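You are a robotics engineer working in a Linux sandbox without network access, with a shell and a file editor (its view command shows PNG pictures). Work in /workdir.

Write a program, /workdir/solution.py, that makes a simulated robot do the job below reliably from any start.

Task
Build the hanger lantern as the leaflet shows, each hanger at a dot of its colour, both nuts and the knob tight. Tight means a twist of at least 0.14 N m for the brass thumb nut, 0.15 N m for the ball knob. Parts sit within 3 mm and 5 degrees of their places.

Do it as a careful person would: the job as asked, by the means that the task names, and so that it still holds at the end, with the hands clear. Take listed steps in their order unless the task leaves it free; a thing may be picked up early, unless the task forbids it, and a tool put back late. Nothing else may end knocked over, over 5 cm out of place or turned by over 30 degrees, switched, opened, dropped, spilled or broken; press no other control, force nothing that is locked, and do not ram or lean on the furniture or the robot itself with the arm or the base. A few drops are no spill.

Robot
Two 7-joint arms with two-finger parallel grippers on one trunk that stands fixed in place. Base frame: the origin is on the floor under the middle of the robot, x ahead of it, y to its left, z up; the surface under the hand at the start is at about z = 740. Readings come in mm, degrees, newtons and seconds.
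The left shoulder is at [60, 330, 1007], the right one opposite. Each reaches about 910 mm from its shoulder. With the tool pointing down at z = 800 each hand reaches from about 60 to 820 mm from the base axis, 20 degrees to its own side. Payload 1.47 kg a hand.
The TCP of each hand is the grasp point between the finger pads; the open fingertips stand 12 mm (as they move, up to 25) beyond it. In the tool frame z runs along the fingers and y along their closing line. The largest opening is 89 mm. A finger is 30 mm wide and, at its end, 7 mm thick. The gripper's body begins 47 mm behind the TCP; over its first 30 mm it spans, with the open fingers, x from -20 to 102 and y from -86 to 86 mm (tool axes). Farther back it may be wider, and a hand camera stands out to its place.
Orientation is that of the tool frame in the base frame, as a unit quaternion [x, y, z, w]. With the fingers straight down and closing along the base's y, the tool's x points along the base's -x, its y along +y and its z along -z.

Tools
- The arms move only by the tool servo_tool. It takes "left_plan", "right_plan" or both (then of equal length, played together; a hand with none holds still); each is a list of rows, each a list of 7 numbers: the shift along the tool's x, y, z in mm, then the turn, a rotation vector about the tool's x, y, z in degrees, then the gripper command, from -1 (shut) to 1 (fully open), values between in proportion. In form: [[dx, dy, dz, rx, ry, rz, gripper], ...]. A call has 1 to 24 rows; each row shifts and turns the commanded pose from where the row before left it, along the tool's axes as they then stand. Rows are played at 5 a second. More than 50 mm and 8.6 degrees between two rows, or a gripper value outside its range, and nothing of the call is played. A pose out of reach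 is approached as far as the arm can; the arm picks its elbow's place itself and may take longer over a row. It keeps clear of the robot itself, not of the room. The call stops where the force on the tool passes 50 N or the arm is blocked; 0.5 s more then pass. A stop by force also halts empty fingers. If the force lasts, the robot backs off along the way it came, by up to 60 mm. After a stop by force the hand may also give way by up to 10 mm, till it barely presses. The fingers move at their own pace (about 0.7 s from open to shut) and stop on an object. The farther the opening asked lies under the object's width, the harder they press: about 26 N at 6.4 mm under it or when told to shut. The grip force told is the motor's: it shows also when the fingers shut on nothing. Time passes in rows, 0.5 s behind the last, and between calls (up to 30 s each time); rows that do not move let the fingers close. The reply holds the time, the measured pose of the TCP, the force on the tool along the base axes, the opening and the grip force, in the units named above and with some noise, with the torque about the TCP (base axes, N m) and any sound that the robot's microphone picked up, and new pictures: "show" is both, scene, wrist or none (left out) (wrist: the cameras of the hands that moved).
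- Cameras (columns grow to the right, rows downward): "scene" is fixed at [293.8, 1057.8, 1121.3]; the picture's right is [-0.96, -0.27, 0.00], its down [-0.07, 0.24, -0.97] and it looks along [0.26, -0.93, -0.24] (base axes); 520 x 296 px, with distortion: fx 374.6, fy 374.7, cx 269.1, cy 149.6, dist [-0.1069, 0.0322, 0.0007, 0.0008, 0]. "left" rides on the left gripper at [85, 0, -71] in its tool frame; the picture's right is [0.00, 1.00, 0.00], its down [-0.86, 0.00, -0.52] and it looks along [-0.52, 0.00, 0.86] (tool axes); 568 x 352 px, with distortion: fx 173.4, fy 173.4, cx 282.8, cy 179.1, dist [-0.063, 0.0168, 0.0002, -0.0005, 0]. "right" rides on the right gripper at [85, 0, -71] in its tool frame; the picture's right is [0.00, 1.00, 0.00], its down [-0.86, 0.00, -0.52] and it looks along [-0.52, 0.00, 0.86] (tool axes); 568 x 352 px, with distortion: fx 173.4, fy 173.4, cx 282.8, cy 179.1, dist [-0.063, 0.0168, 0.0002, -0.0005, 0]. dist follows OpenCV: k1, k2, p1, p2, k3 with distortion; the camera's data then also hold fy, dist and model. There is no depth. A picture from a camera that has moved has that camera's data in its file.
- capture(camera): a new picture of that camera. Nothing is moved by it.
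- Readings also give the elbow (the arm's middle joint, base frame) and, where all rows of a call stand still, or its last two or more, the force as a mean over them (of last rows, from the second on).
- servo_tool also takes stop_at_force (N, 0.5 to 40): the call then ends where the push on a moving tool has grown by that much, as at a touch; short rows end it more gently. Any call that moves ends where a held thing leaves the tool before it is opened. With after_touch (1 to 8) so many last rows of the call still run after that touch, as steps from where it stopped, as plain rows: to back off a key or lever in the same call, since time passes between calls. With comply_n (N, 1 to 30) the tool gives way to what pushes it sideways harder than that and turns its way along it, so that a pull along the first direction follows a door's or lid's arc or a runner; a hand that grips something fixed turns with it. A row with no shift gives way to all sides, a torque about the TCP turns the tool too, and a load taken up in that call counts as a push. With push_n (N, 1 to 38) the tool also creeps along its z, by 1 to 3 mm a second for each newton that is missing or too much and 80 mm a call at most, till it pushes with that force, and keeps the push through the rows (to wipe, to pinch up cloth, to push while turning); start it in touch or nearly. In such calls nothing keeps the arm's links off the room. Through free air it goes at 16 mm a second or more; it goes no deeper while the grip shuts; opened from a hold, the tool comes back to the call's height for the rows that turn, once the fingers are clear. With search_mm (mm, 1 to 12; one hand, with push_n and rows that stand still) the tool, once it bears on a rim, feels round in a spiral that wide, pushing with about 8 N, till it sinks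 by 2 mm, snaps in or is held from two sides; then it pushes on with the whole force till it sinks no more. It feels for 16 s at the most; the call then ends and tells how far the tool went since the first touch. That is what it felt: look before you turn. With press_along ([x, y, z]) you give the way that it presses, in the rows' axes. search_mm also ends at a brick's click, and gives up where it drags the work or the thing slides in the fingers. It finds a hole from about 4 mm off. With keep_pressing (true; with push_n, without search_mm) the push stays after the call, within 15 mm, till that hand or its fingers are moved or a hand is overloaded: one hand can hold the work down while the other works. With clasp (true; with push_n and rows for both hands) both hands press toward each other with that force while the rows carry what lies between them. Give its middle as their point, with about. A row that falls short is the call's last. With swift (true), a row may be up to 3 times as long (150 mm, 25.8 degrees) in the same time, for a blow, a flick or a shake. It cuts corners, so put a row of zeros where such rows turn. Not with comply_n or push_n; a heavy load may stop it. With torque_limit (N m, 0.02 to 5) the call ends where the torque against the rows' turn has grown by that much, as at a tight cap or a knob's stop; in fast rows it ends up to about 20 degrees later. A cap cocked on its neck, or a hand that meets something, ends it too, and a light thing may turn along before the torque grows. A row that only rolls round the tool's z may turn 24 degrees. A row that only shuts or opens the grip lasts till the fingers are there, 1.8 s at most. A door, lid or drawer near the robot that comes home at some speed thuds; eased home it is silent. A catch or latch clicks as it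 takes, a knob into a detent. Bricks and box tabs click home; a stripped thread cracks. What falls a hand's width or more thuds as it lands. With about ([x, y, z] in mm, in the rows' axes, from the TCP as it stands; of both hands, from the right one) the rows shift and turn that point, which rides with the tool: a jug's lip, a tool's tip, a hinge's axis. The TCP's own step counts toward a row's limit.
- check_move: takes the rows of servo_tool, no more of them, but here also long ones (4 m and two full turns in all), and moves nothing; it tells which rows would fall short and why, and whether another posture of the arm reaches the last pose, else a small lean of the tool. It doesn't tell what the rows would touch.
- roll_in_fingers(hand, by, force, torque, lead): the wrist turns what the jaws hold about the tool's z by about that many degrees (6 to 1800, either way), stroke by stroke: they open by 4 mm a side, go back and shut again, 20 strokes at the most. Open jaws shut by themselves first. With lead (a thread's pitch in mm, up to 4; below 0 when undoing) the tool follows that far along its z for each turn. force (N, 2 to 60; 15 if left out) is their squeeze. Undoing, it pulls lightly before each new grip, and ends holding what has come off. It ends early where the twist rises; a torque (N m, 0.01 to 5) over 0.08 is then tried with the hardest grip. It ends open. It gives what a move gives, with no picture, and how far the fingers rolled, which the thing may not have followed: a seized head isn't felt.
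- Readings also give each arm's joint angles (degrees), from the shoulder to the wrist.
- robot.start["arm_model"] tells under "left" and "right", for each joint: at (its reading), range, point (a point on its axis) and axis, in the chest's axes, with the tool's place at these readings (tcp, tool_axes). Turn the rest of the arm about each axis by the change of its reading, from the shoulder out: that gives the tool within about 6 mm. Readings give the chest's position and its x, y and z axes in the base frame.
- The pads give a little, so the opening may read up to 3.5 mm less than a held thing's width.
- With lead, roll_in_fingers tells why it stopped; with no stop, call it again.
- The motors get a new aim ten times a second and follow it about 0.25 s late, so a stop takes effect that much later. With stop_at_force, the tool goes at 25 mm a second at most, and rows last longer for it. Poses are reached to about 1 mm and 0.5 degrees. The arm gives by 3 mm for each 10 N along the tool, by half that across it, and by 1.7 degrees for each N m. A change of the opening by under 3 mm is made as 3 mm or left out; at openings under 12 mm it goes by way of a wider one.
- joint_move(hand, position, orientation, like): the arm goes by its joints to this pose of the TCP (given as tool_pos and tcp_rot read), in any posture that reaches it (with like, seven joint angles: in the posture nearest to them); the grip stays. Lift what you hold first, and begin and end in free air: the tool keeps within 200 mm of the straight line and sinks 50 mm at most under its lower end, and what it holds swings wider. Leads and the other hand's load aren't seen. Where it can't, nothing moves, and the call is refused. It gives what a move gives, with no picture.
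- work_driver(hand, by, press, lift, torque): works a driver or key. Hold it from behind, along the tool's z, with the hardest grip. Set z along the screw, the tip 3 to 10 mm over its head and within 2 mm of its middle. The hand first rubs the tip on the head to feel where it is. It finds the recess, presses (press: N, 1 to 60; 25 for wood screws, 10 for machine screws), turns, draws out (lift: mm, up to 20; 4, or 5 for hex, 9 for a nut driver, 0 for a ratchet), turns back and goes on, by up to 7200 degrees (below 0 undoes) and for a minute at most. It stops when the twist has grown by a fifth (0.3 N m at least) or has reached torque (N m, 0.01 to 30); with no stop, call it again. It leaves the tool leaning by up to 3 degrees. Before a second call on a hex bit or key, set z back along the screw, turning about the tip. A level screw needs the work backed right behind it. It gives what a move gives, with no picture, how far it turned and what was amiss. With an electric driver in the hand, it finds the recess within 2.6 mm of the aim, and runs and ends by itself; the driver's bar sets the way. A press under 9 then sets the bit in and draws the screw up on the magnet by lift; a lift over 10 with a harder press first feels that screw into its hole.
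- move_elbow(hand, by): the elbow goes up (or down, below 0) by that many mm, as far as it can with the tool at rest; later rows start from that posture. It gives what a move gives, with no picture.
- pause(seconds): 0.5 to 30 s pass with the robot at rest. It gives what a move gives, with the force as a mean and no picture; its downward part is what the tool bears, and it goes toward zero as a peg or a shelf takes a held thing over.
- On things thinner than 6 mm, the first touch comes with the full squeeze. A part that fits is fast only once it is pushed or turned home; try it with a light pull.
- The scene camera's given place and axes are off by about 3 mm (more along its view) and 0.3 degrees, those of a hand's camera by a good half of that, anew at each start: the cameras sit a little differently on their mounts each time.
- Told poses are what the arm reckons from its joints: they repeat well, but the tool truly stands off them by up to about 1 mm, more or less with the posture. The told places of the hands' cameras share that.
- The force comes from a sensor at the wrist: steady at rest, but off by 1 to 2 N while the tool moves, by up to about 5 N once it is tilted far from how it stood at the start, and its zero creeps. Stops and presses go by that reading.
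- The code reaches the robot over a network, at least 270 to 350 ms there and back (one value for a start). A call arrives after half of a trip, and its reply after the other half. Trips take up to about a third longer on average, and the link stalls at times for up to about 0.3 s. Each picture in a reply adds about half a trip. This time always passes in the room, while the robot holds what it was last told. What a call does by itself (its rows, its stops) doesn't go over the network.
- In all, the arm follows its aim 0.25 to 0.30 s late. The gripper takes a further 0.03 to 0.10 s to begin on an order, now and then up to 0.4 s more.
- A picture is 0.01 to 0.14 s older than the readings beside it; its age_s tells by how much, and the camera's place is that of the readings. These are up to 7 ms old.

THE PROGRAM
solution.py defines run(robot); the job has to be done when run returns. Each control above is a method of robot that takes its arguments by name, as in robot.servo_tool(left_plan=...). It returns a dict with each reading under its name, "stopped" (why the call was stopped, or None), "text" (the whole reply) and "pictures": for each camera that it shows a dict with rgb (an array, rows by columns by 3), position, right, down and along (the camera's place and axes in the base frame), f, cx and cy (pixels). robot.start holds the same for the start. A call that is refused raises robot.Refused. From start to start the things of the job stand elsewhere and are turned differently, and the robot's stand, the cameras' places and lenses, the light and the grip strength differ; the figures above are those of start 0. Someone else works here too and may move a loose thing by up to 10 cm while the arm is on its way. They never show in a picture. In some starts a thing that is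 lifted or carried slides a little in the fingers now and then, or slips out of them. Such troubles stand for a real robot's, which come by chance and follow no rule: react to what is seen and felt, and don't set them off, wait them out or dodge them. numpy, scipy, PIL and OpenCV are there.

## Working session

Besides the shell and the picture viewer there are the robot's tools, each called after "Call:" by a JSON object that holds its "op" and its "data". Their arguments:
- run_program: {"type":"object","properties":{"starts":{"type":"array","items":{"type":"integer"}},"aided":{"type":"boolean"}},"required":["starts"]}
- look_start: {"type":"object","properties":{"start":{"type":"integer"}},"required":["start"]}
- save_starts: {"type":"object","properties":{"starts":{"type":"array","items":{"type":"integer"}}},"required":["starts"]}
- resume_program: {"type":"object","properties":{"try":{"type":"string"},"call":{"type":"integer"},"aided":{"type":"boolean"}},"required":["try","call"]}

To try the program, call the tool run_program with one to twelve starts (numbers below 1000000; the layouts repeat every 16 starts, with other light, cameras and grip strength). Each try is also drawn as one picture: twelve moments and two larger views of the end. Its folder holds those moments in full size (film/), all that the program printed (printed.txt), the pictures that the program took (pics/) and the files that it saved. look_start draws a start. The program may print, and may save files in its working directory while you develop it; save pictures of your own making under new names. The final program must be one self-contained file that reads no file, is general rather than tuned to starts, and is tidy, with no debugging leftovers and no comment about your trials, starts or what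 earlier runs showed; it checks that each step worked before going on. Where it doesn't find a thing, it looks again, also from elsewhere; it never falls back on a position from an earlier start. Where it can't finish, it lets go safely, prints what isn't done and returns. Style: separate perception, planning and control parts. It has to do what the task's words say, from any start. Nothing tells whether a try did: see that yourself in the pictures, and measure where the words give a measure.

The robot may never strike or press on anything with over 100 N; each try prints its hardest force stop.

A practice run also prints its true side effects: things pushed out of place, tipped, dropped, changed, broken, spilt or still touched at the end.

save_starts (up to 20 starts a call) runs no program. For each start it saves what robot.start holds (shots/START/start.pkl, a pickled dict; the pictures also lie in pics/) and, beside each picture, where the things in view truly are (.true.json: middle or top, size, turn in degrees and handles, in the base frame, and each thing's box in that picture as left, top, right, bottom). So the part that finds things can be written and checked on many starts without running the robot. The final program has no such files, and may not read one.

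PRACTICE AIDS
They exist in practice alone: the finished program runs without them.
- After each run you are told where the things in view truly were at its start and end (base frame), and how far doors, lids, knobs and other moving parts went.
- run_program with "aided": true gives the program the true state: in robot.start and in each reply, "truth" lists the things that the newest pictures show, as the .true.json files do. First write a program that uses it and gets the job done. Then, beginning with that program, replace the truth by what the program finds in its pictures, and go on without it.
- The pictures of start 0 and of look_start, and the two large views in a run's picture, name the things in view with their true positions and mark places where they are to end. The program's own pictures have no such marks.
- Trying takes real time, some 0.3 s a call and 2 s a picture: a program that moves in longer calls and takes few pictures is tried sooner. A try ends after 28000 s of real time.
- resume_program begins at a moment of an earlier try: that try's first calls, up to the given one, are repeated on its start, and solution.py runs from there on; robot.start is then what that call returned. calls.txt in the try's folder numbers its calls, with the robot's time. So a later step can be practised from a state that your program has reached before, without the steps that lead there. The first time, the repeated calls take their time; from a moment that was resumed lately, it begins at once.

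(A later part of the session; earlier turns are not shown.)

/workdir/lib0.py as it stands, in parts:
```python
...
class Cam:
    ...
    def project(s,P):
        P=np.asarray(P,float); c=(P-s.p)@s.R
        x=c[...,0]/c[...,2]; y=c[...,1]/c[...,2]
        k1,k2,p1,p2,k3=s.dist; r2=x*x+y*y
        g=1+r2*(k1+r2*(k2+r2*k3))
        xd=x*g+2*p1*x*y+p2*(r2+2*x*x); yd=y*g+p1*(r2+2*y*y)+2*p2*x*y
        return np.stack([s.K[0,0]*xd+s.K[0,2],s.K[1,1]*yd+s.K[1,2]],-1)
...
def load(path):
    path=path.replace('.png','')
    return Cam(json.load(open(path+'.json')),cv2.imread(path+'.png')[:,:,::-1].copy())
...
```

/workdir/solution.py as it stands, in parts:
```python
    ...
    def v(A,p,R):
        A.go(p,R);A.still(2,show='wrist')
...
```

Call:
{"op": "run_program", "data": {"starts": [0]}}

```text
start 0: the program ran to its end; ended at 100 s after 58 calls; force stops 1, the hardest at 60 N; side effects: none; picture: runs/004_start0/film.png
truly, at the start (base frame, mm): battery candle middle [425.0, 74.0, 799.0], turned -23.0 degrees; frosted sleeve middle [667.0, 210.0, 816.0], turned -90.0 degrees; wooden bead middle [405.0, 138.0, 757.0], turned 82.0 degrees; wooden bead middle [381.0, 244.0, 757.0], turned -171.0 degrees; slotted disc middle [434.0, 399.0, 790.0], turned -18.0 degrees; yellow hanger middle [453.0, -220.0, 877.0], turned 0.0 degrees; teal hanger middle [453.0, -275.0, 877.0], turned 0.0 degrees; yellow hanger middle [453.0, -330.0, 877.0], turned 0.0 degrees; teal hanger middle [453.0, -385.0, 877.0], turned 0.0 degrees; yellow hanger middle [593.0, -220.0, 877.0], turned 0.0 degrees; teal hanger middle [593.0, -275.0, 877.0], turned 0.0 degrees; yellow hanger middle [593.0, -330.0, 877.0], turned 0.0 degrees; teal hanger middle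 [593.0, -385.0, 877.0], turned 0.0 degrees; tin lid middle [642.0, 353.0, 766.0], turned -90.0 degrees; brass thumb nut middle [506.0, 222.0, 755.0], turned 137.0 degrees; brass thumb nut middle [464.0, 144.0, 755.0], turned -61.0 degrees
truly, at the end (base frame, mm): battery candle middle [425.0, 74.0, 799.0], turned -23.0 degrees; frosted sleeve middle [667.0, 210.0, 816.0], turned -90.0 degrees; wooden bead middle [405.0, 138.0, 757.0], turned 82.0 degrees; wooden bead middle [381.0, 244.0, 757.0], turned -171.0 degrees; slotted disc middle [434.0, 399.0, 790.0], turned -18.0 degrees; yellow hanger middle [453.0, -220.0, 877.0], turned 0.0 degrees; teal hanger middle [453.0, -275.0, 877.0], turned 0.0 degrees; yellow hanger middle [453.0, -330.0, 877.0], turned 0.0 degrees; teal hanger middle [453.0, -385.0, 877.0], turned 0.0 degrees; yellow hanger middle [593.0, -220.0, 877.0], turned 0.0 degrees; teal hanger middle [593.0, -275.0, 877.0], turned 0.0 degrees; yellow hanger middle [593.0, -330.0, 877.0], turned 0.0 degrees; teal hanger middle [593.0, -385.0, 877.0], turned 0.0 degrees; tin lid middle [642.0, 353.0, 766.0], turned -90.0 degrees; brass thumb nut middle [506.0, 222.0, 755.0], turned 137.0 degrees; brass thumb nut middle [464.0, 144.0, 755.0], turned -61.0 degrees
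[-0.3 -0.3 -0.5] [0.  0.1 0.1] F [-0.2  0.   0.1] T [ 0.01 -0.02 -0.01] gap 88.7 q [75, -8, -65, 108, -7, 75, -168] t 79.2  stops so far: 1, the hardest at 60 N
r go p [ 580.3 -275.  1039.6] err [ 0.3 -0.  -0.4] [-0.1  0.1  0.1] F [-0.2  0.2  0.3] T [-0.03 -0.04  0.01] gap 88.7 q [16, 9, -11, 94, 2, 77, -175] t 81.3  stops so far: 1, the hardest at 60 N
r still p [ 579.8 -275.2 1039.4] err [-0.2 -0.2 -0.6] [-0.1  0.1  0.1] F [0.1 0.  0.2] T [-0.01  0.02  0.01] gap 88.7 q [16, 9, -11, 94, 2, 77, -175] t 82.6  stops so far: 1, the hardest at 60 N
r go p [ 450.  -130.4 1059.2] err [ 0.  -0.4 -0.8] [-0.1  0.1  0.1] F [ 0.4 -0.4  0.1] T [0.08 0.06 0.  ] gap 88.7 q [27, -8, 0, 110, 0, 78, -153] t 84.6  stops so far: 1, the hardest at 60 N
r go p [ 449.8 -130.3 1039.3] err [-0.2 -0.3 -0.7] [0.1 0.2 0.1] F [-0.2 -0.1  0. ] T [ 0.   -0.02  0.01] gap 88.7 q [24, -8, 3, 114, 1, 74, -108] t 86.7  stops so far: 1, the hardest at 60 N
r still p [ 449.9 -130.5 1039.6] err [-0.1 -0.5 -0.4] [0.2 0.2 0.3] F [-0.2  0.   0. ] T [ 0.   -0.02  0.01] gap 88.7 q [24, -8, 3, 114, 1, 74, -109] t 87.9  stops so far: 1, the hardest at 60 N
r go p [ 449.4 -150.1 1019.6] err [-0.6 -0.1 -0.4] [-0.1  0.1  0.1] F [ 0.2  0.4 -0.5] T [-0.11  0.04 -0.03] gap 88.7 q [26, 4, 12, 105, -24, 91, -48] t 90.5  stops so far: 1, the hardest at 60 N
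r still p [ 450.  -150.4 1019.8] err [ 0.  -0.4 -0.2] [0.  0.  0.2] F [ 0.6  0.2 -0.6] T [-0.08  0.09 -0.04] gap 88.7 q [26, 4, 12, 105, -24, 91, -48] t 91.7  stops so far: 1, the hardest at 60 N
r go p [ 440.1 -150.7  929.6] err [ 0.1 -0.7 -0.4] [-0.1  0.1  0.1] F [ 1.   0.3 -0.2] T [-0.06  0.14 -0.07] gap 88.7 q [26, 7, 12, 116, -25, 78, -42] t 93.4  stops so far: 1, the hardest at 60 N
r still p [ 439.7 -150.8  930.1] err [-0.3 -0.8  0.1] [0.  0.  0.2] F [ 0.9  0.1 -0.5] T [-0.06  0.12 -0.07] gap 88.7 q [26, 7, 12, 116, -25, 78, -42] t 94.6  stops so far: 1, the hardest at 60 N
r go p [ 439.9 -160.5  849.7] err [-0.1 -0.5 -0.3] [-0.1 -0.1 -0.1] F [ 0.3  0.3 -0.1] T [-0.05  0.05 -0.02] gap 88.7 q [22, 8, 10, 128, -22, 57, -44] t 96.2  stops so far: 1, the hardest at 60 N
r still p [ 440.  -160.5  850. ] err [ 0.  -0.5  0. ] [-0.1 -0.1 -0.1] F [ 0.3  0.3 -0.1] T [-0.06  0.05 -0.02] gap 88.7 q [22, 8, 10, 128, -22, 57, -44] t 97.4  stops so far: 1, the hardest at 60 N
r go p [ 449.3 -130.8 1060. ] err [-0.7 -0.8  0. ] [-0.   0.2  0.2] F [ 0.3 -0.2 -0.7] T [0.01 0.03 0.  ] gap 88.7 q [19, -8, 7, 110, 1, 78, -64] t 99.5  stops so far: 1, the hardest at 60 N
```

```bash
cd /workdir; cut -c1-260 runs/004_start0/printed.txt | sed 's/stops so far.*//' | head -42; ls runs/004_start0/pics/*.png | wc -l; cat > sheet.py <<'EOF'
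import sys,cv2,numpy as np,os
def sheet(fs,out,cols=3,k=1,crop=None):
    ims=[]
    for f in fs:
        im=cv2.imread(f)
        if crop: im=im[crop[1]:crop[3],crop[0]:crop[2]]
        im=cv2.resize(im,None,fx=k,fy=k,interpolation=cv2.INTER_CUBIC)
        cv2.putText(im,os.path.basename(f)[:-4],(3,14),0,.5,(255,0,255),1)
        ims.append(im)
    h=max(i.shape[0] for i in ims);w=max(i.shape[1] for i in ims)
    ims=[cv2.copyMakeBorder(i,0,h-i.shape[0],0,w-i.shape[1],0) for i in ims]
    while len(ims)%cols: ims.append(ims[0]*0)
    cv2.imwrite(out,np.vstack([np.hstack(ims[i:i+cols]) for i in range(0,len(ims),cols)]))
if __name__=='__main__':
    sheet(sys.argv[4:],sys.argv[1],int(sys.argv[2]),float(sys.argv[3]))
EOF
python3 sheet.py v/a.png 4 0.9 $(ls runs/004_start0/pics/*.png | tail -n +4)
```

```text
l go p [ 5.6030e+02 -3.0000e-01  1.0306e+03] err [ 0.3 -0.3  0.6] [-0.1  0.2  0.2] F [-0.2 -0.3  0.5] T [ 0.03 -0.05  0.01] gap 88.7 q [31, 26, 4, 72, -2, 82, -146] t 1.5 
l still p [5.5990e+02 2.0000e-01 1.0297e+03] err [-0.1  0.2 -0.3] [-0.1  0.1  0.2] F [-0.4  0.   0.2] T [ 0.   -0.07  0.  ] gap 88.7 q [31, 25, 4, 73, -2, 82, -146] t 2.8 
l go p [6.3870e+02 3.0000e-01 1.0289e+03] err [-1.3  0.3 -1.1] [ 0.   0.  -0.1] F [ 0.2  0.1 -0.1] T [-0.01  0.02  0.  ] gap 88.7 q [29, 58, 3, 18, -2, 104, -150] t 4.8 
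l still p [6.3840e+02 3.0000e-01 1.0294e+03] err [-1.6  0.3 -0.6] [-0.  -0.1 -0.1] F [-0.2  0.4  0.2] T [-0.05 -0.04  0.  ] gap 88.7 q [29, 58, 3, 18, -2, 104, -150] t 6.2 
l go p [6.3840e+02 3.0000e-01 1.0293e+03] err [-61.6   0.3  -0.7] [ -0.  -31.   -0.1] F [-0.2  0.   0. ] T [ 0.01 -0.03 -0.01] gap 88.7 q [29, 58, 3, 18, -2, 104, -150] t 7.3  left hand out of reach, approached as far as the arm can: row 1 (row 1: the arm is s
l still p [6.3850e+02 3.0000e-01 1.0293e+03] err [-61.5   0.3  -0.7] [ -0.  -31.   -0.1] F [ 0.  -0.2  0. ] T [ 0.04 -0.01  0.  ] gap 88.7 q [29, 58, 3, 18, -2, 104, -150] t 8.6 
l go p [5.536e+02 9.000e-01 9.782e+02] err [-46.4   0.9 -51.8] [ -0.3 -31.   -0.2] F [-0.6 -0.6  0.1] T [ 0.08 -0.08  0.04] gap 88.7 q [49, 8, -11, 114, -29, 36, -31] t 12.2 
l still p [5.538e+02 7.000e-01 9.781e+02] err [-46.2   0.7 -51.9] [ -0.2 -30.9  -0.4] F [-0.6 -1.1 -0.2] T [ 0.14 -0.1   0.07] gap 88.7 q [48, 8, -11, 114, -29, 36, -32] t 13.4 
l go p [528.1  70.  962.7] err [-41.9  -0.  -67.3] [ -0.1 -30.9   0.1] F [-0.7 -0.7 -0.2] T [ 0.08 -0.11  0.04] gap 88.7 q [46, -2, -13, 129, -34, 30, -31] t 15.7 
l still p [527.9  70.8 962.7] err [-42.1   0.8 -67.3] [ -0.1 -30.9   0.1] F [-0.7 -0.6 -0.1] T [ 0.07 -0.1   0.05] gap 88.7 q [46, -2, -13, 129, -34, 30, -31] t 17.7 
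l go p [498.5  29.2 982. ] err [0. 0. 0.] [0. 0. 0.] F [-0.6 -0.3  0.3] T [ 0.07 -0.24  0.22] gap 88.7 q [47, -5, -9, 132, -42, 26, -65] t 20.3 stopped in row 8 (left hand): the force on the tool passed its limit at 60 N (the readings are from after the stop);
l go p [479.2   1.4 929.6] err [-0.8  1.4 -0.4] [ 1.   0.5 -0.2] F [-0.4  0.1  0.4] T [ 0.   -0.06  0.  ] gap 88.7 q [46, 15, -8, 105, 2, 62, -143] t 22.7  
l still p [479.3   1.4 929.7] err [-0.7  1.4 -0.3] [ 1.   0.3 -0.1] F [-0.4  0.1  0.2] T [-0.01 -0.07  0.  ] gap 88.7 q [46, 15, -8, 105, 2, 62, -143] t 24.0  
l go p [498.8   3.3 848.9] err [-1.2  3.3 -1.1] [ 1.   0.5 -0. ] F [-0.1  0.  -0.3] T [ 0.   -0.02  0.  ] gap 88.7 q [46, 23, -10, 107, 4, 51, -146] t 25.4  
l still p [498.5   3.2 848.9] err [-1.5  3.2 -1.1] [ 1.   0.5 -0. ] F [-0.5 -0.2 -0.2] T [ 0.04 -0.09  0.  ] gap 88.7 q [46, 23, -10, 107, 4, 51, -146] t 26.6  
l go p [ 5.398e+02 -6.000e-01  9.840e+02] err [-0.2 -0.6 -1. ] [ 1.2  0.5 -0.1] F [-0.4 -0.7 -0.6] T [ 0.11 -0.1   0.02] gap 88.7 q [50, 11, -13, 106, -14, 49, -134] t 28.5  
l still p [ 5.398e+02 -5.000e-01  9.838e+02] err [-0.2 -0.5 -1.2] [ 1.2  0.4 -0.1] F [-0.4 -0.6 -0.3] T [ 0.08 -0.08  0.02] gap 88.7 q [50, 11, -13, 106, -14, 49, -134] t 29.7  
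l go p [ 4.7970e+02 -8.0000e-01  1.0298e+03] err [-0.3 -0.8 -0.2] [ 0.9  0.3 -0.2] F [-0.4  0.2 -0.3] T [-0.03 -0.05  0.  ] gap 88.7 q [47, 12, -10, 92, 2, 77, -143] t 31.4  
l go p [ 481.3  198.6 1003.2] err [ 1.3 -1.4  3.2] [ 1.   0.5 -0.2] F [-0.3 -0.1  0.2] T [ 0.01 -0.05 -0.01] gap 88.7 q [36, -6, -17, 118, -3, 69, -160] t 34.0  
l go p [509.2 225.1 813.9] err [-0.8  3.1  3.9] [ 1.   0.5 -0.1] F [-0.1  0.  -0.1] T [ 0.02 -0.02  0.  ] gap 88.7 q [36, 14, -23, 129, 7, 40, -172] t 35.9  
l still p [509.  225.  813.9] err [-1.   3.   3.9] [ 1.   0.5 -0.1] F [-0.2  0.  -0.2] T [ 0.   -0.03  0.  ] gap 88.7 q [36, 14, -23, 129, 7, 39, -172] t 37.9  
l go p [558.7 178.3 802.2] err [-1.3  3.3  2.2] [ 1.2  0.6 -0.3] F [ 0.  -0.2  0. ] T [0.05 0.   0.  ] gap 88.7 q [40, 19, -22, 129, 3, 20, -163] t 39.5  
l still p [558.7 178.4 802.4] err [-1.3  3.4  2.4] [ 1.2  0.6 -0.3] F [-0.3 -0.4 -0.2] T [ 0.06 -0.07  0.01] gap 88.7 q [40, 19, -22, 129, 3, 20, -163] t 40.8  
l go p [429.1 140.9 882.4] err [-0.9  2.9  2.4] [ 1.3  0.3 -0.3] F [-0.2  0.  -0.4] T [ 0.02 -0.02  0.  ] gap 88.7 q [47, -3, -19, 135, -3, 49, -151] t 42.6  
l still p [429.3 140.4 882.6] err [-0.7  2.4  2.6] [ 1.3  0.5 -0.3] F [-0.3 -0.3  0.1] T [ 0.05 -0.06 -0.01] gap 88.7 q [47, -3, -19, 135, -3, 49, -151] t 43.8  
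l go p [471.  391.7 906.9] err [1.  1.7 6.9] [ 1.1  0.5 -0.5] F [ 0.2  0.  -0.2] T [0.   0.02 0.  ] gap 88.7 q [60, -14, -65, 133, -17, 54, -175] t 46.0  
l go p [470.4 401.9 877.2] err [0.4 2.9 7.2] [ 1.3  0.5 -0.3] F [-0.2  0.1 -0.2] T [-0.02 -0.04 -0.01] gap 88.7 q [70, -13, -78, 135, -19, 50, -175] t 47.1  
l still p [470.5 401.4 877.2] err [0.5 2.4 7.2] [ 1.3  0.5 -0.3] F [-0.4  0.   0.3] T [ 0.   -0.06 -0.01] gap 88.7 q [70, -13, -78, 135, -19, 49, -175] t 48.3  
l go p [520.6 400.9 877. ] err [0.6 1.9 7. ] [ 1.1  0.7 -0.2] F [-0.1 -0.1 -0.3] T [ 0.   -0.05  0.  ] gap 88.7 q [100, -23, -104, 124, -29, 54, -168] t 49.8  
l still p [520.5 401.2 876.9] err [0.5 2.2 6.9] [ 1.   0.5 -0.2] F [-0.5  0.2 -0.4] T [-0.03 -0.08  0.  ] gap 88.7 q [100, -22, -104, 124, -29, 54, -168] t 51.0  
l go p [409.7 401.8 857.9] err [-0.3  2.8  7.9] [ 1.2  0.3 -0. ] F [-0.7 -0.1 -0.5] T [ 0.03 -0.11  0.  ] gap 88.7 q [39, -37, -62, 161, -58, 30, -153] t 52.6  
l still p [410.3 401.9 857.9] err [0.3 2.9 7.9] [ 1.2  0.5 -0. ] F [-0.4 -0.3 -0.2] T [ 0.04 -0.08  0.01] gap 88.7 q [39, -37, -62, 161, -58, 30, -153] t 53.9  
l go p [679.7 355.9 854.3] err [-0.3  2.9  4.3] [ 1.   0.6 -0.3] F [-0.3  0.  -0.1] T [ 0.   -0.06  0.  ] gap 88.7 q [141, -50, -126, 83, -42, 69, -159] t 57.1  
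l still p [680.1 354.7 854.1] err [0.1 1.7 4.1] [ 1.   0.6 -0.3] F [-0.4  0.2 -0.1] T [-0.03 -0.08 -0.01] gap 88.7 q [141, -50, -126, 83, -42, 70, -159] t 59.1  
l go p [599.4 356.6 815.3] err [-0.6  3.6  5.3] [ 1.1  0.8 -0.3] F [-0.4 -0.2 -0.5] T [ 0.03 -0.09  0.01] gap 88.7 q [122, -30, -128, 128, -67, 19, -134] t 61.1  
l still p [599.6 356.4 815.2] err [-0.4  3.4  5.2] [ 1.1  0.8 -0.3] F [-0.3 -0.2 -0.2] T [ 0.03 -0.07  0.  ] gap 88.7 q [122, -30, -128, 128, -67, 19, -134] t 62.4  
l go p [640.5 330.3 934.2] err [0.5 0.3 4.2] [ 1.   0.5 -0.5] F [-0.2  0.  -0.1] T [ 0.01 -0.06  0.01] gap 88.7 q [134, -39, -117, 90, -36, 74, -158] t 64.2  
l go p [667.1 211.5 931.5] err [0.1 1.5 1.5] [ 1.1  0.6 -0.3] F [-0.4 -0.4 -0.1] T [ 0.05 -0.07  0.  ] gap 88.7 q [154, -46, -122, 77, -39, 79, -148] t 66.5  
l still p [667.2 210.7 931.5] err [0.2 0.7 1.5] [ 1.1  0.6 -0.3] F [-0.4 -0.2 -0.1] T [ 0.03 -0.06 -0.01] gap 88.7 q [154, -46, -122, 77, -39, 79, -148] t 68.5  
l go p [740.1 211.  931.5] err [0.1 1.  1.5] [ 1.   0.7 -0.2] F [0.  0.6 0.7] T [-0.08 -0.03 -0.01] gap 88.7 q [174, -62, -128, 38, -45, 93, -158] t 70.0  
l still p [739.7 210.2 931.2] err [-0.3  0.2  1.2] [ 1.1  0.6 -0.3] F [-0.7  0.   0. ] T [ 0.   -0.12  0.  ] gap 88.7 q [174, -62, -128, 38, -45, 92, -157] t 71.2  
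l go p [ 502.8  347.6 1105.5] err [ 2.8 -2.4  5.5] [ 1.3  0.2 -0.3] F [-0.7  0.1 -0.2] T [-0.01 -0.11  0.  ] gap 88.7 q [85, -26, -68, 100, -26, 91, -162] t 73.9  
28
```

View /workdir/v/a.png

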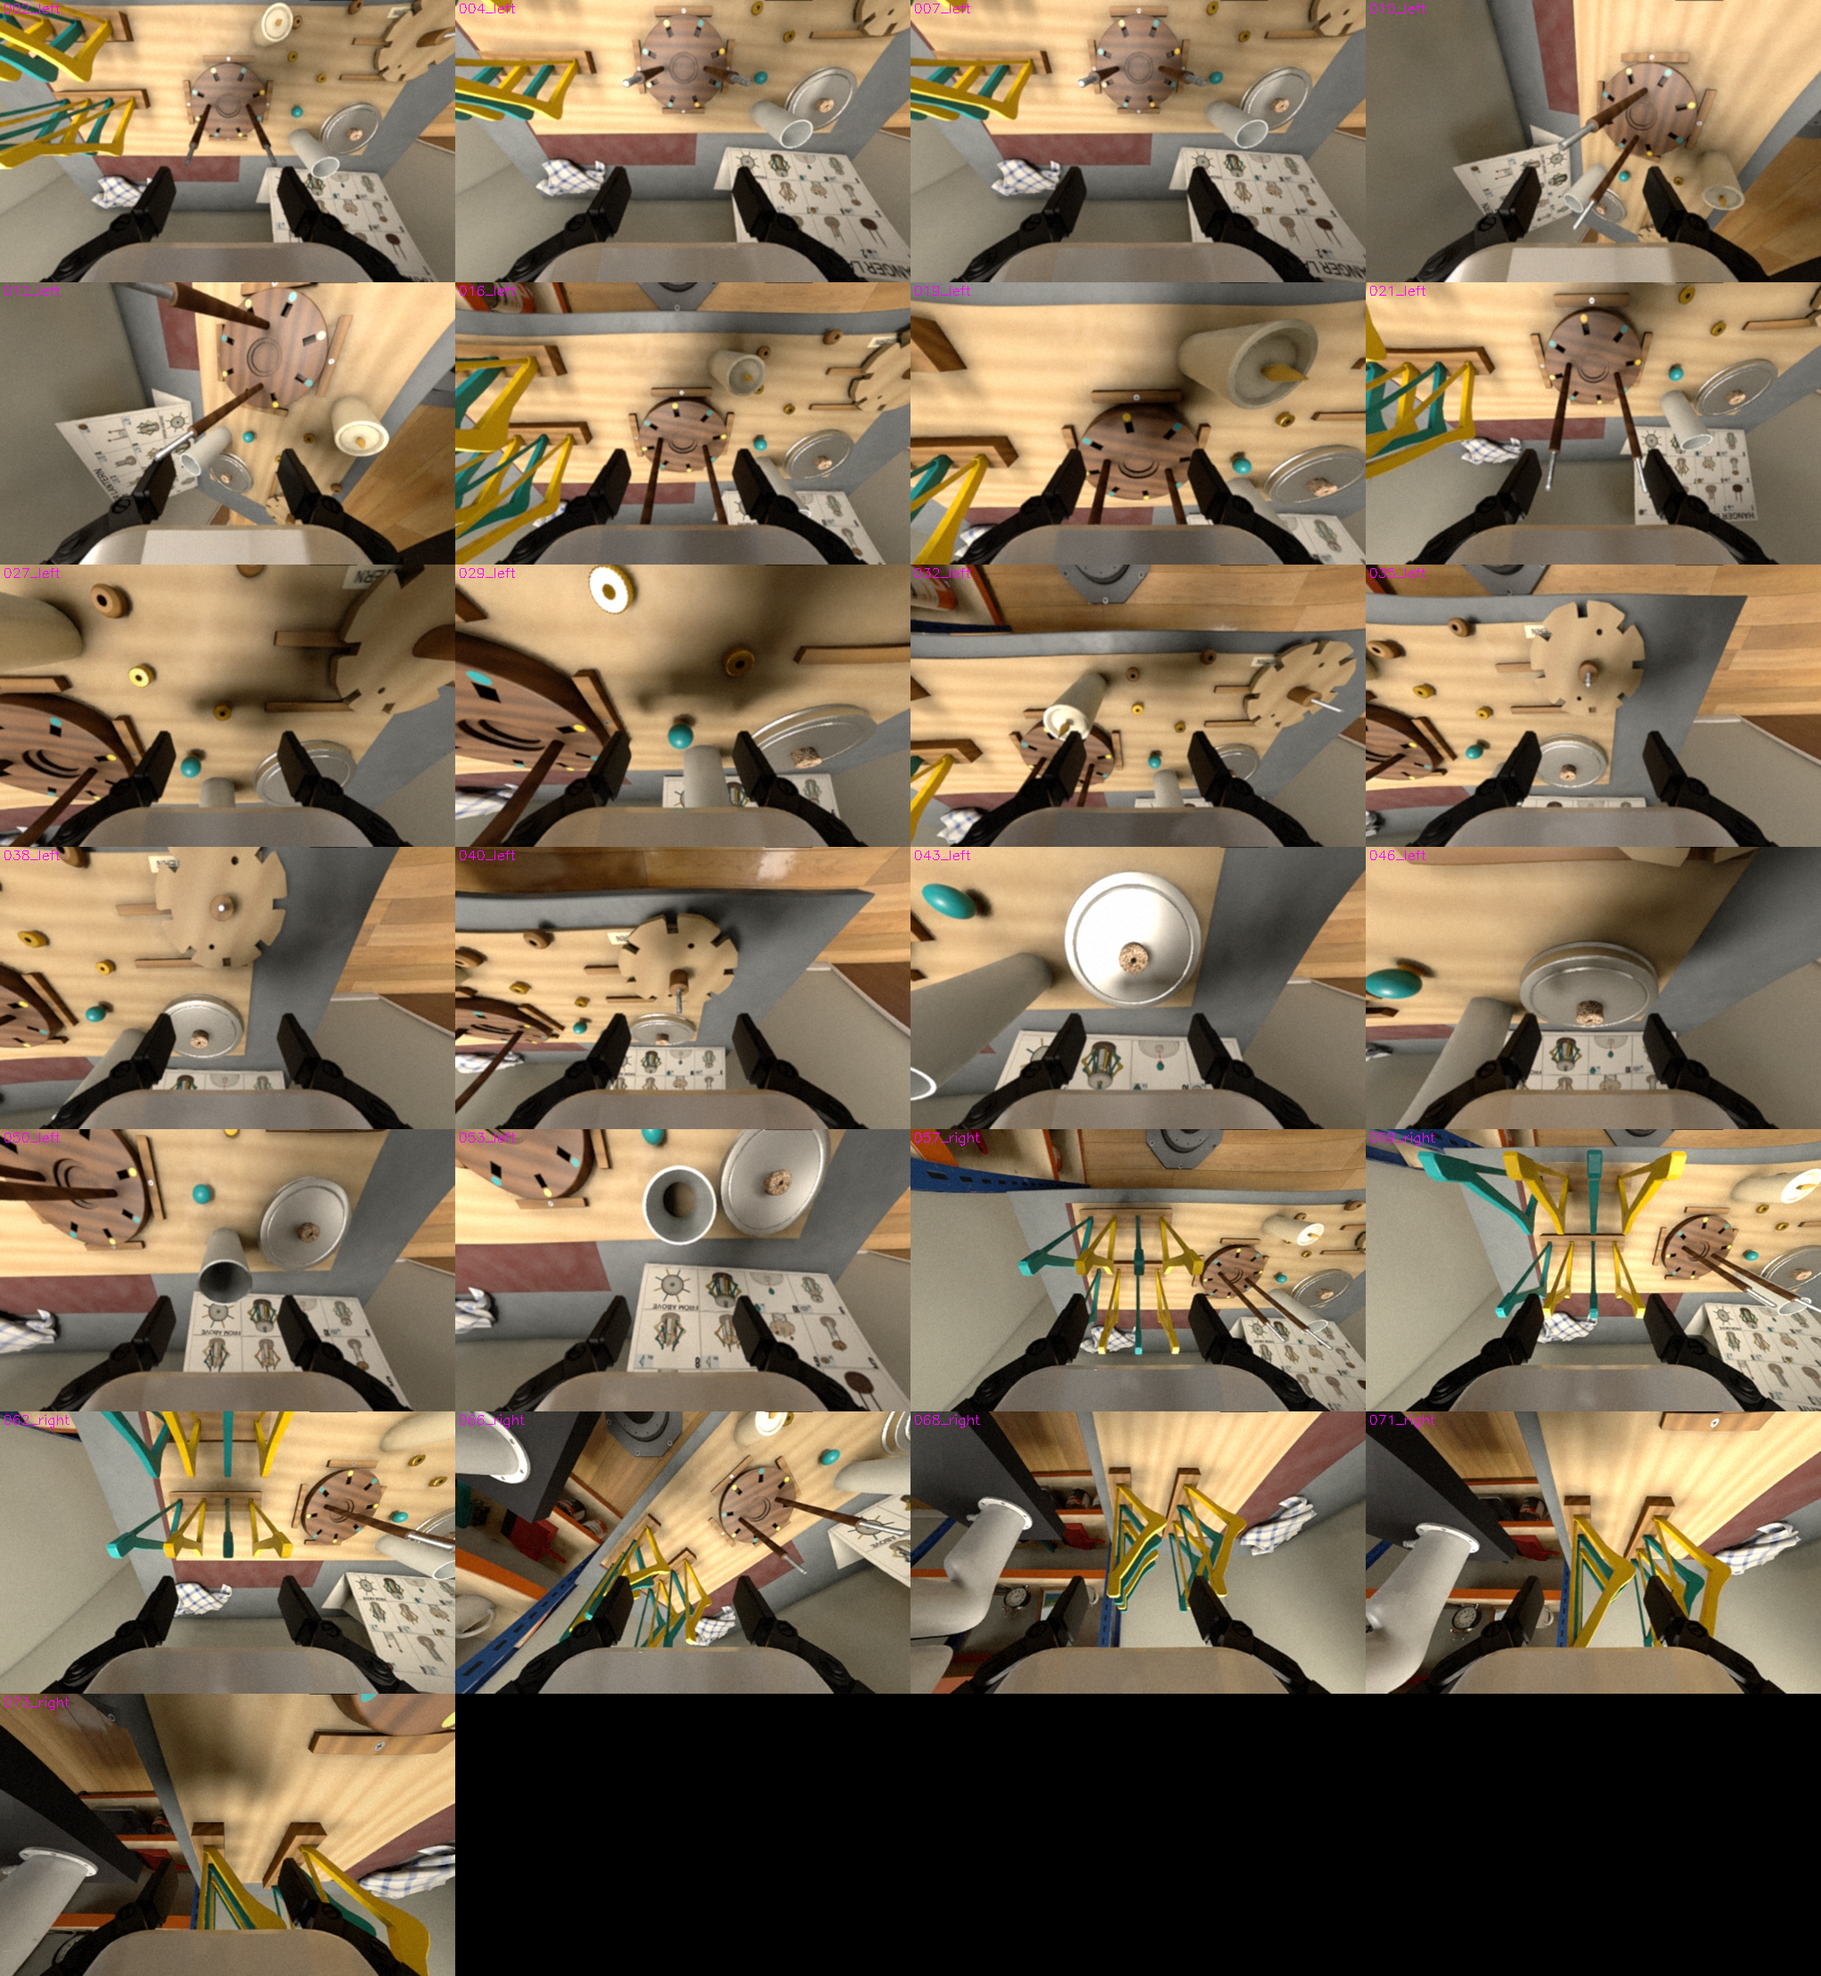

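```bash
cd /workdir; cat >> lib0.py <<'EOF'
def plane(cam,o,ex,ey,w,h,k=6,grid=10):
    "picture resampled on a plane: o is the middle, k px per mm"
    u=(np.arange(int(w*k))+.5)/k-w/2;v=(np.arange(int(h*k))+.5)/k-h/2
    P=np.array(o,float)+u[None,:,None]*np.array(ex,float)+v[:,None,None]*np.array(ey,float)
    uv=cam.project(P).astype(np.float32)
    im=cv2.remap(cam.rgb[:,:,::-1].copy(),uv[...,0],uv[...,1],cv2.INTER_CUBIC)
    if grid:
        for a in np.arange(-(w//2//grid)*grid,w/2+.1,grid):
            for b in np.arange(-(h//2//grid)*grid,h/2+.1,grid):
                cv2.circle(im,(int((a+w/2)*k),int((b+h/2)*k)),2 if (a%50==0 and b%50==0) else 1,(255,0,255),-1)
    return im
def top(cam,x,y,z,w,h=None,k=6,grid=10):
    return plane(cam,[x,y,z],[0,1,0],[1,0,0],w,h or w,k,grid)
EOF
python3 -c "
from lib0 import *
P='runs/004_start0/pics/'
a=top(load(P+'004_left'),566,3,780,200,k=4)
b=top(load(P+'013_left'),566,3,780,200,k=4)
c=top(load(P+'038_left'),434,399,765,200,k=4)
d=top(load(P+'043_left'),642,353,765,200,k=4)
cv2.imwrite('v/a.png',np.vstack([np.hstack([a,b]),np.hstack([c,d])]))
"
```

```text
Traceback (most recent call last):
  File "<string>", line 5, in <module>
    b=top(load(P+'013_left'),566,3,780,200,k=4)
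          ~~~~^^^^^^^^^^^^^^
  File "/workdir/lib0.py", line 28, in load
    return Cam(json.load(open(path+'.json')),cv2.imread(path+'.png')[:,:,::-1].copy())
                         ~~~~^^^^^^^^^^^^^^
FileNotFoundError: [Errno 2] No such file or directory: 'runs/004_start0/pics/013_left.json'
```

View /workdir/v/a.png

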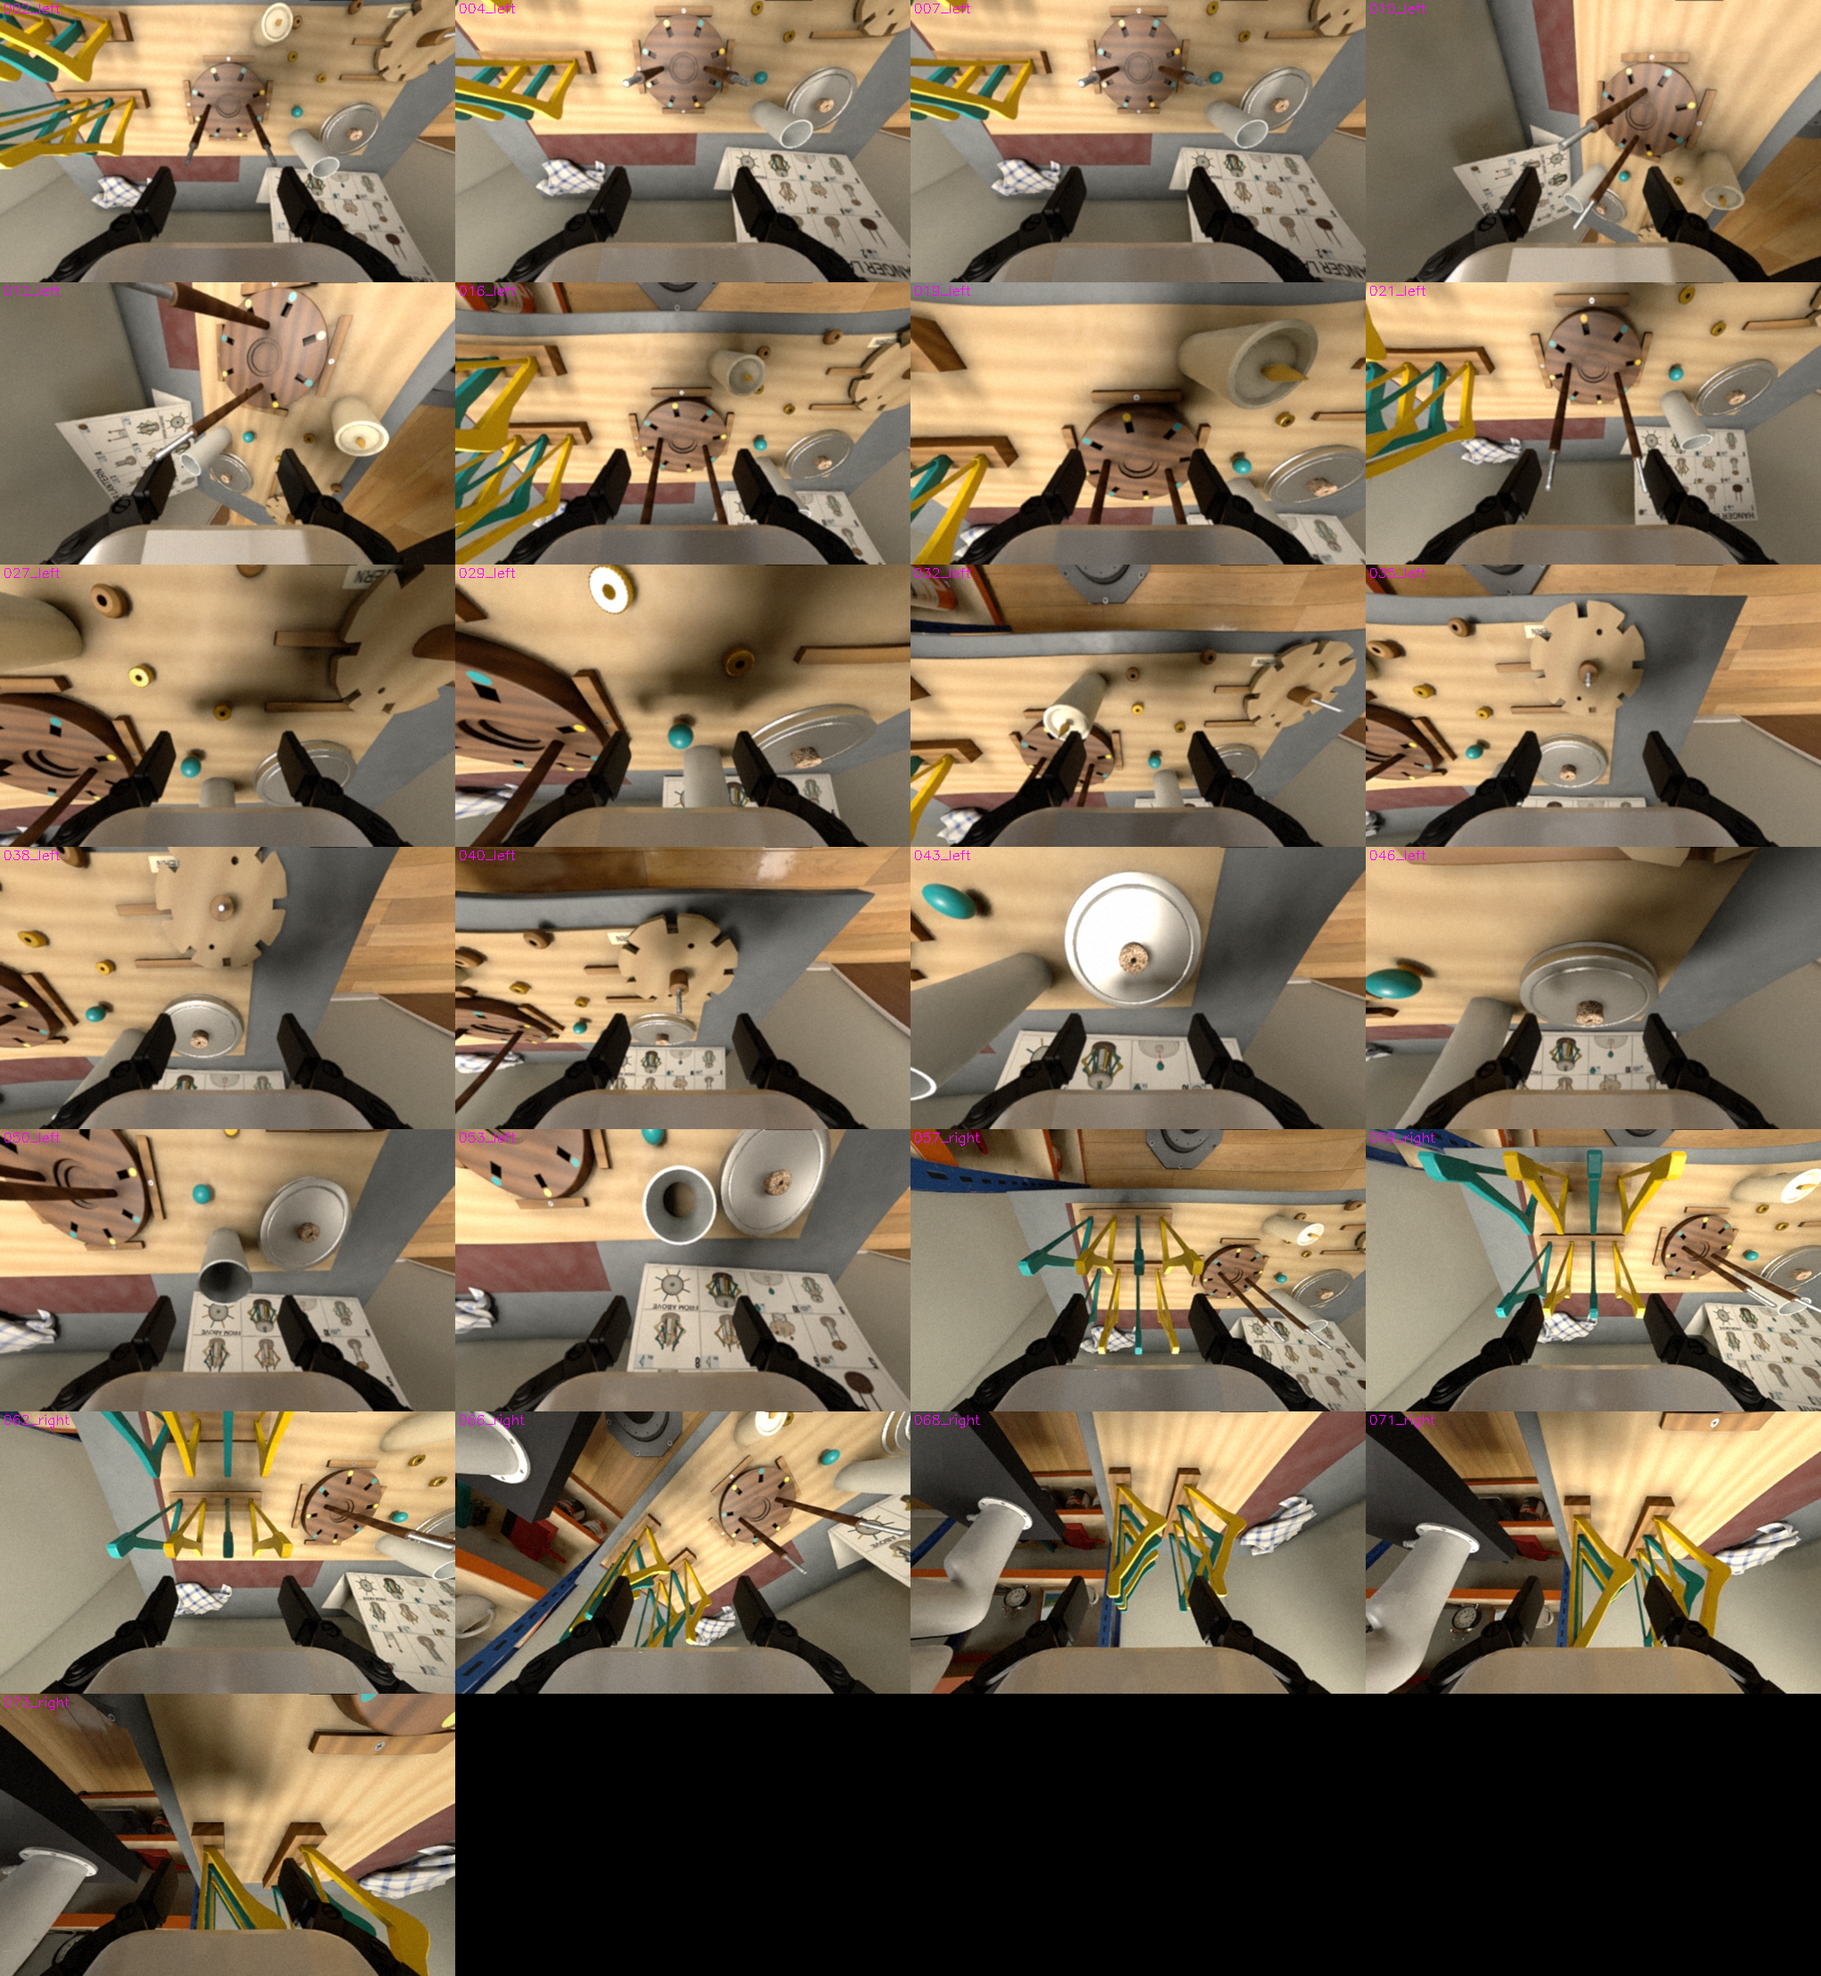

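```bash
cd /workdir; ls runs/004_start0/pics/*.png | xargs -n1 basename | tr '\n' ' '; rm v/a.png; python3 -c "
from lib0 import *
P='runs/004_start0/pics/'
a=top(load(P+'004_left'),566,3,780,200,k=4)
b=top(load(P+'012_left'),566,3,780,200,k=4)
c=top(load(P+'038_left'),434,399,765,200,k=4)
d=top(load(P+'043_left'),642,353,765,200,k=4)
cv2.imwrite('v/a.png',np.vstack([np.hstack([a,b]),np.hstack([c,d])]))
"
```

```text
000_left.png 000_right.png 000_scene.png 002_left.png 004_left.png 007_left.png 010_left.png 012_left.png 016_left.png 019_left.png 021_left.png 027_left.png 029_left.png 032_left.png 035_left.png 038_left.png 040_left.png 043_left.png 046_left.png 050_left.png 053_left.png 057_right.png 059_right.png 062_right.png 066_right.png 068_right.png 071_right.png 073_right.png 
```

View /workdir/v/a.png

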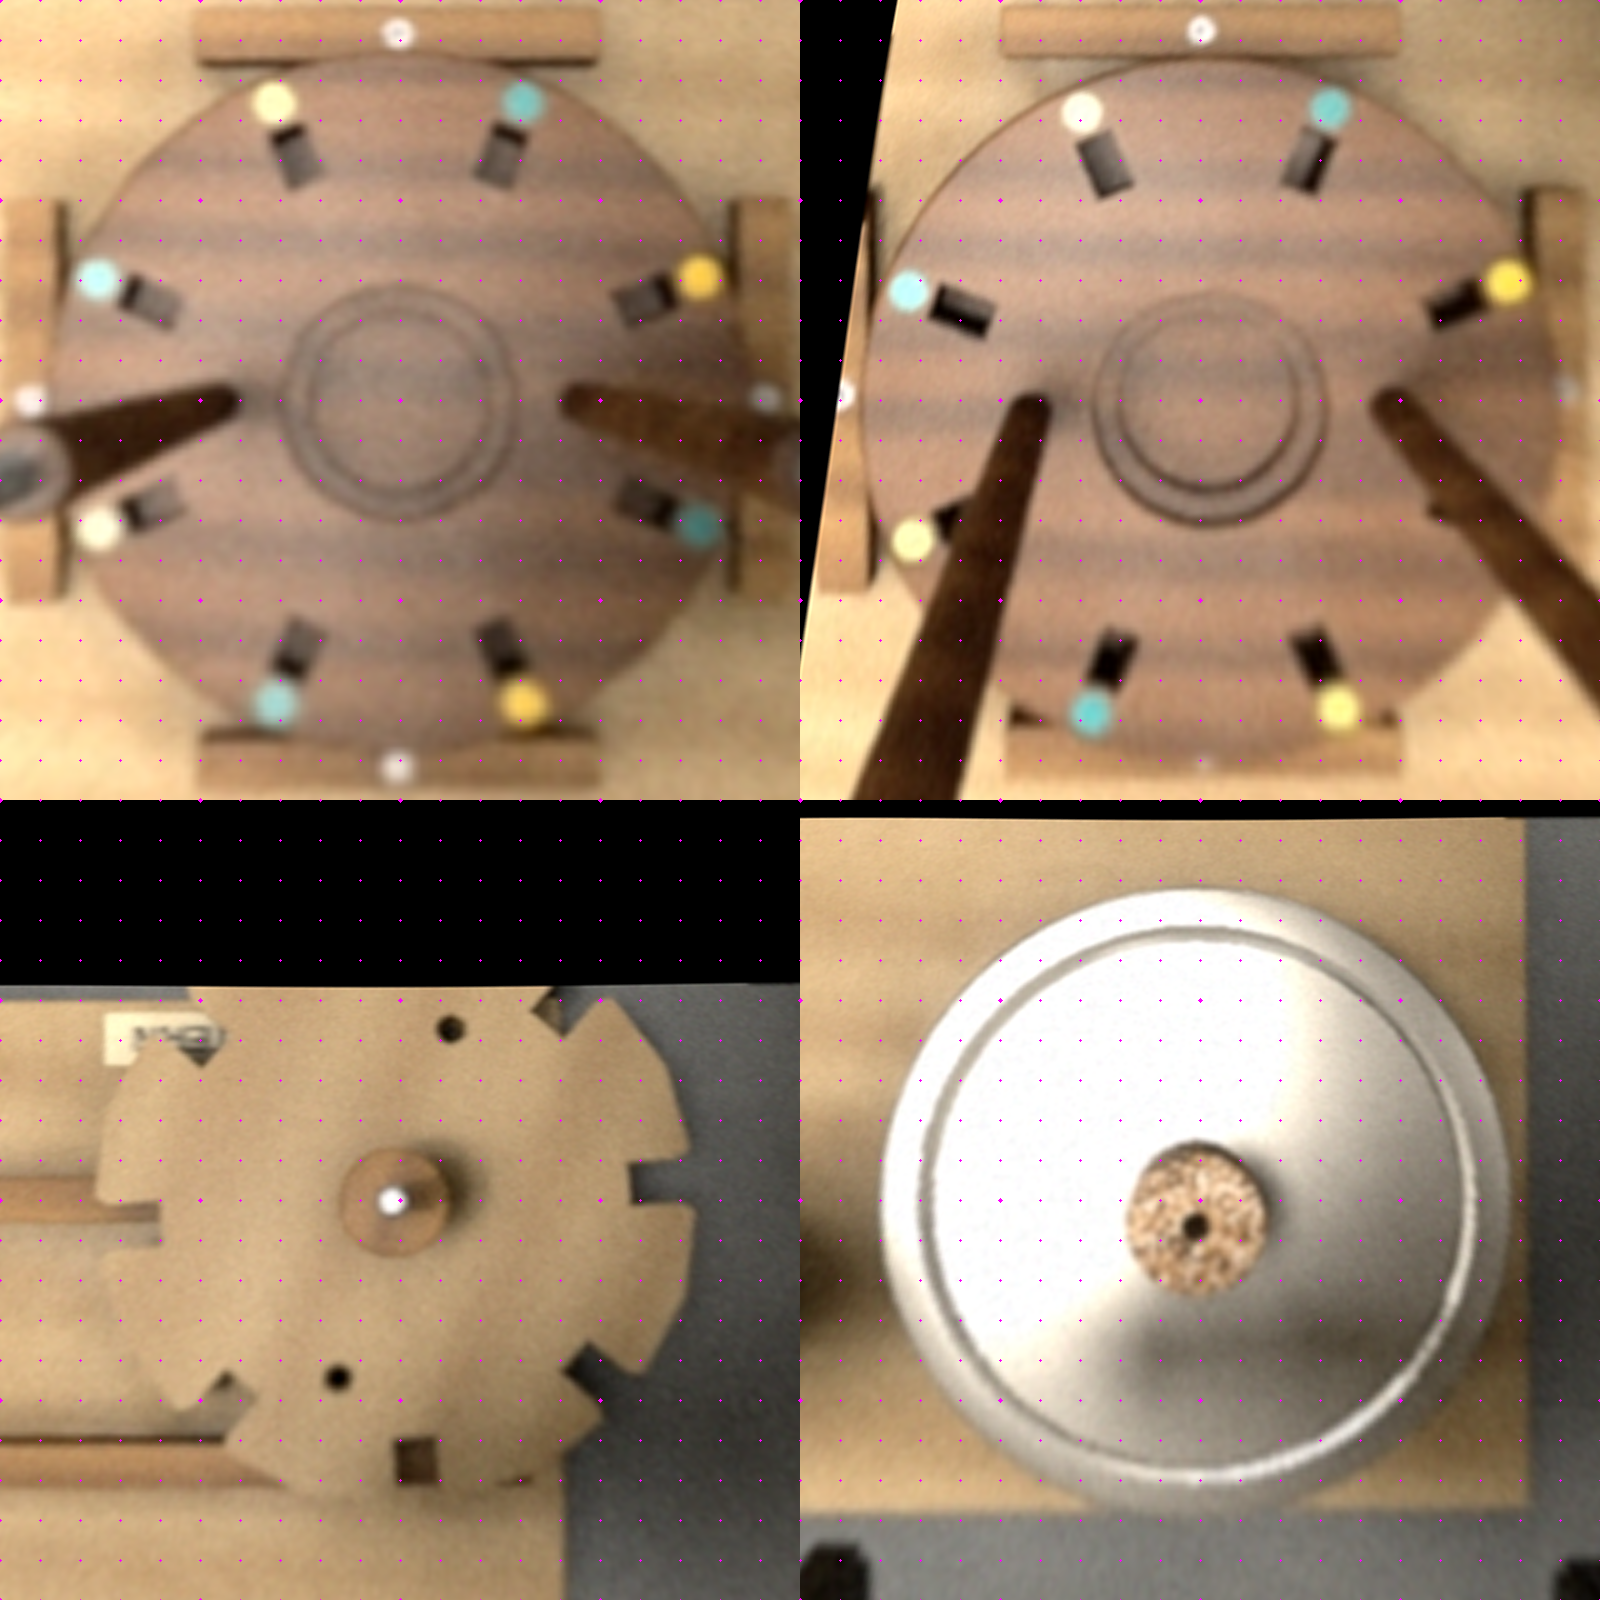

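```bash
cd /workdir; rm v/a.png; python3 -c "
from lib0 import *
P='runs/004_start0/pics/'
ims=[plane(load(P+n),[453,-215,880],[1,0,0],[0,0,-1],130,290,k=4) for n in ['068_right','071_right','073_right']]
cv2.imwrite('v/a.png',np.hstack(ims))
from sheet import sheet
def cr(n,x,y,w,h,k): return cv2.resize(cv2.imread(P+n+'.png')[y:y+h,x:x+w],None,fx=k,fy=k,interpolation=cv2.INTER_CUBIC)
a=np.hstack([cr('057_right',120,90,260,150,3),cr('059_right',50,10,260,150,3)])
b=np.hstack([cr('027_left',100,10,260,150,3),cr('029_left',130,90,260,150,3)])
c=np.hstack([cr('019_left',280,20,260,150,3),cr('046_left',150,100,260,150,3)])
cv2.imwrite('v/b.png',np.vstack([a,b,c]))
"
```

```text
(no output)
```

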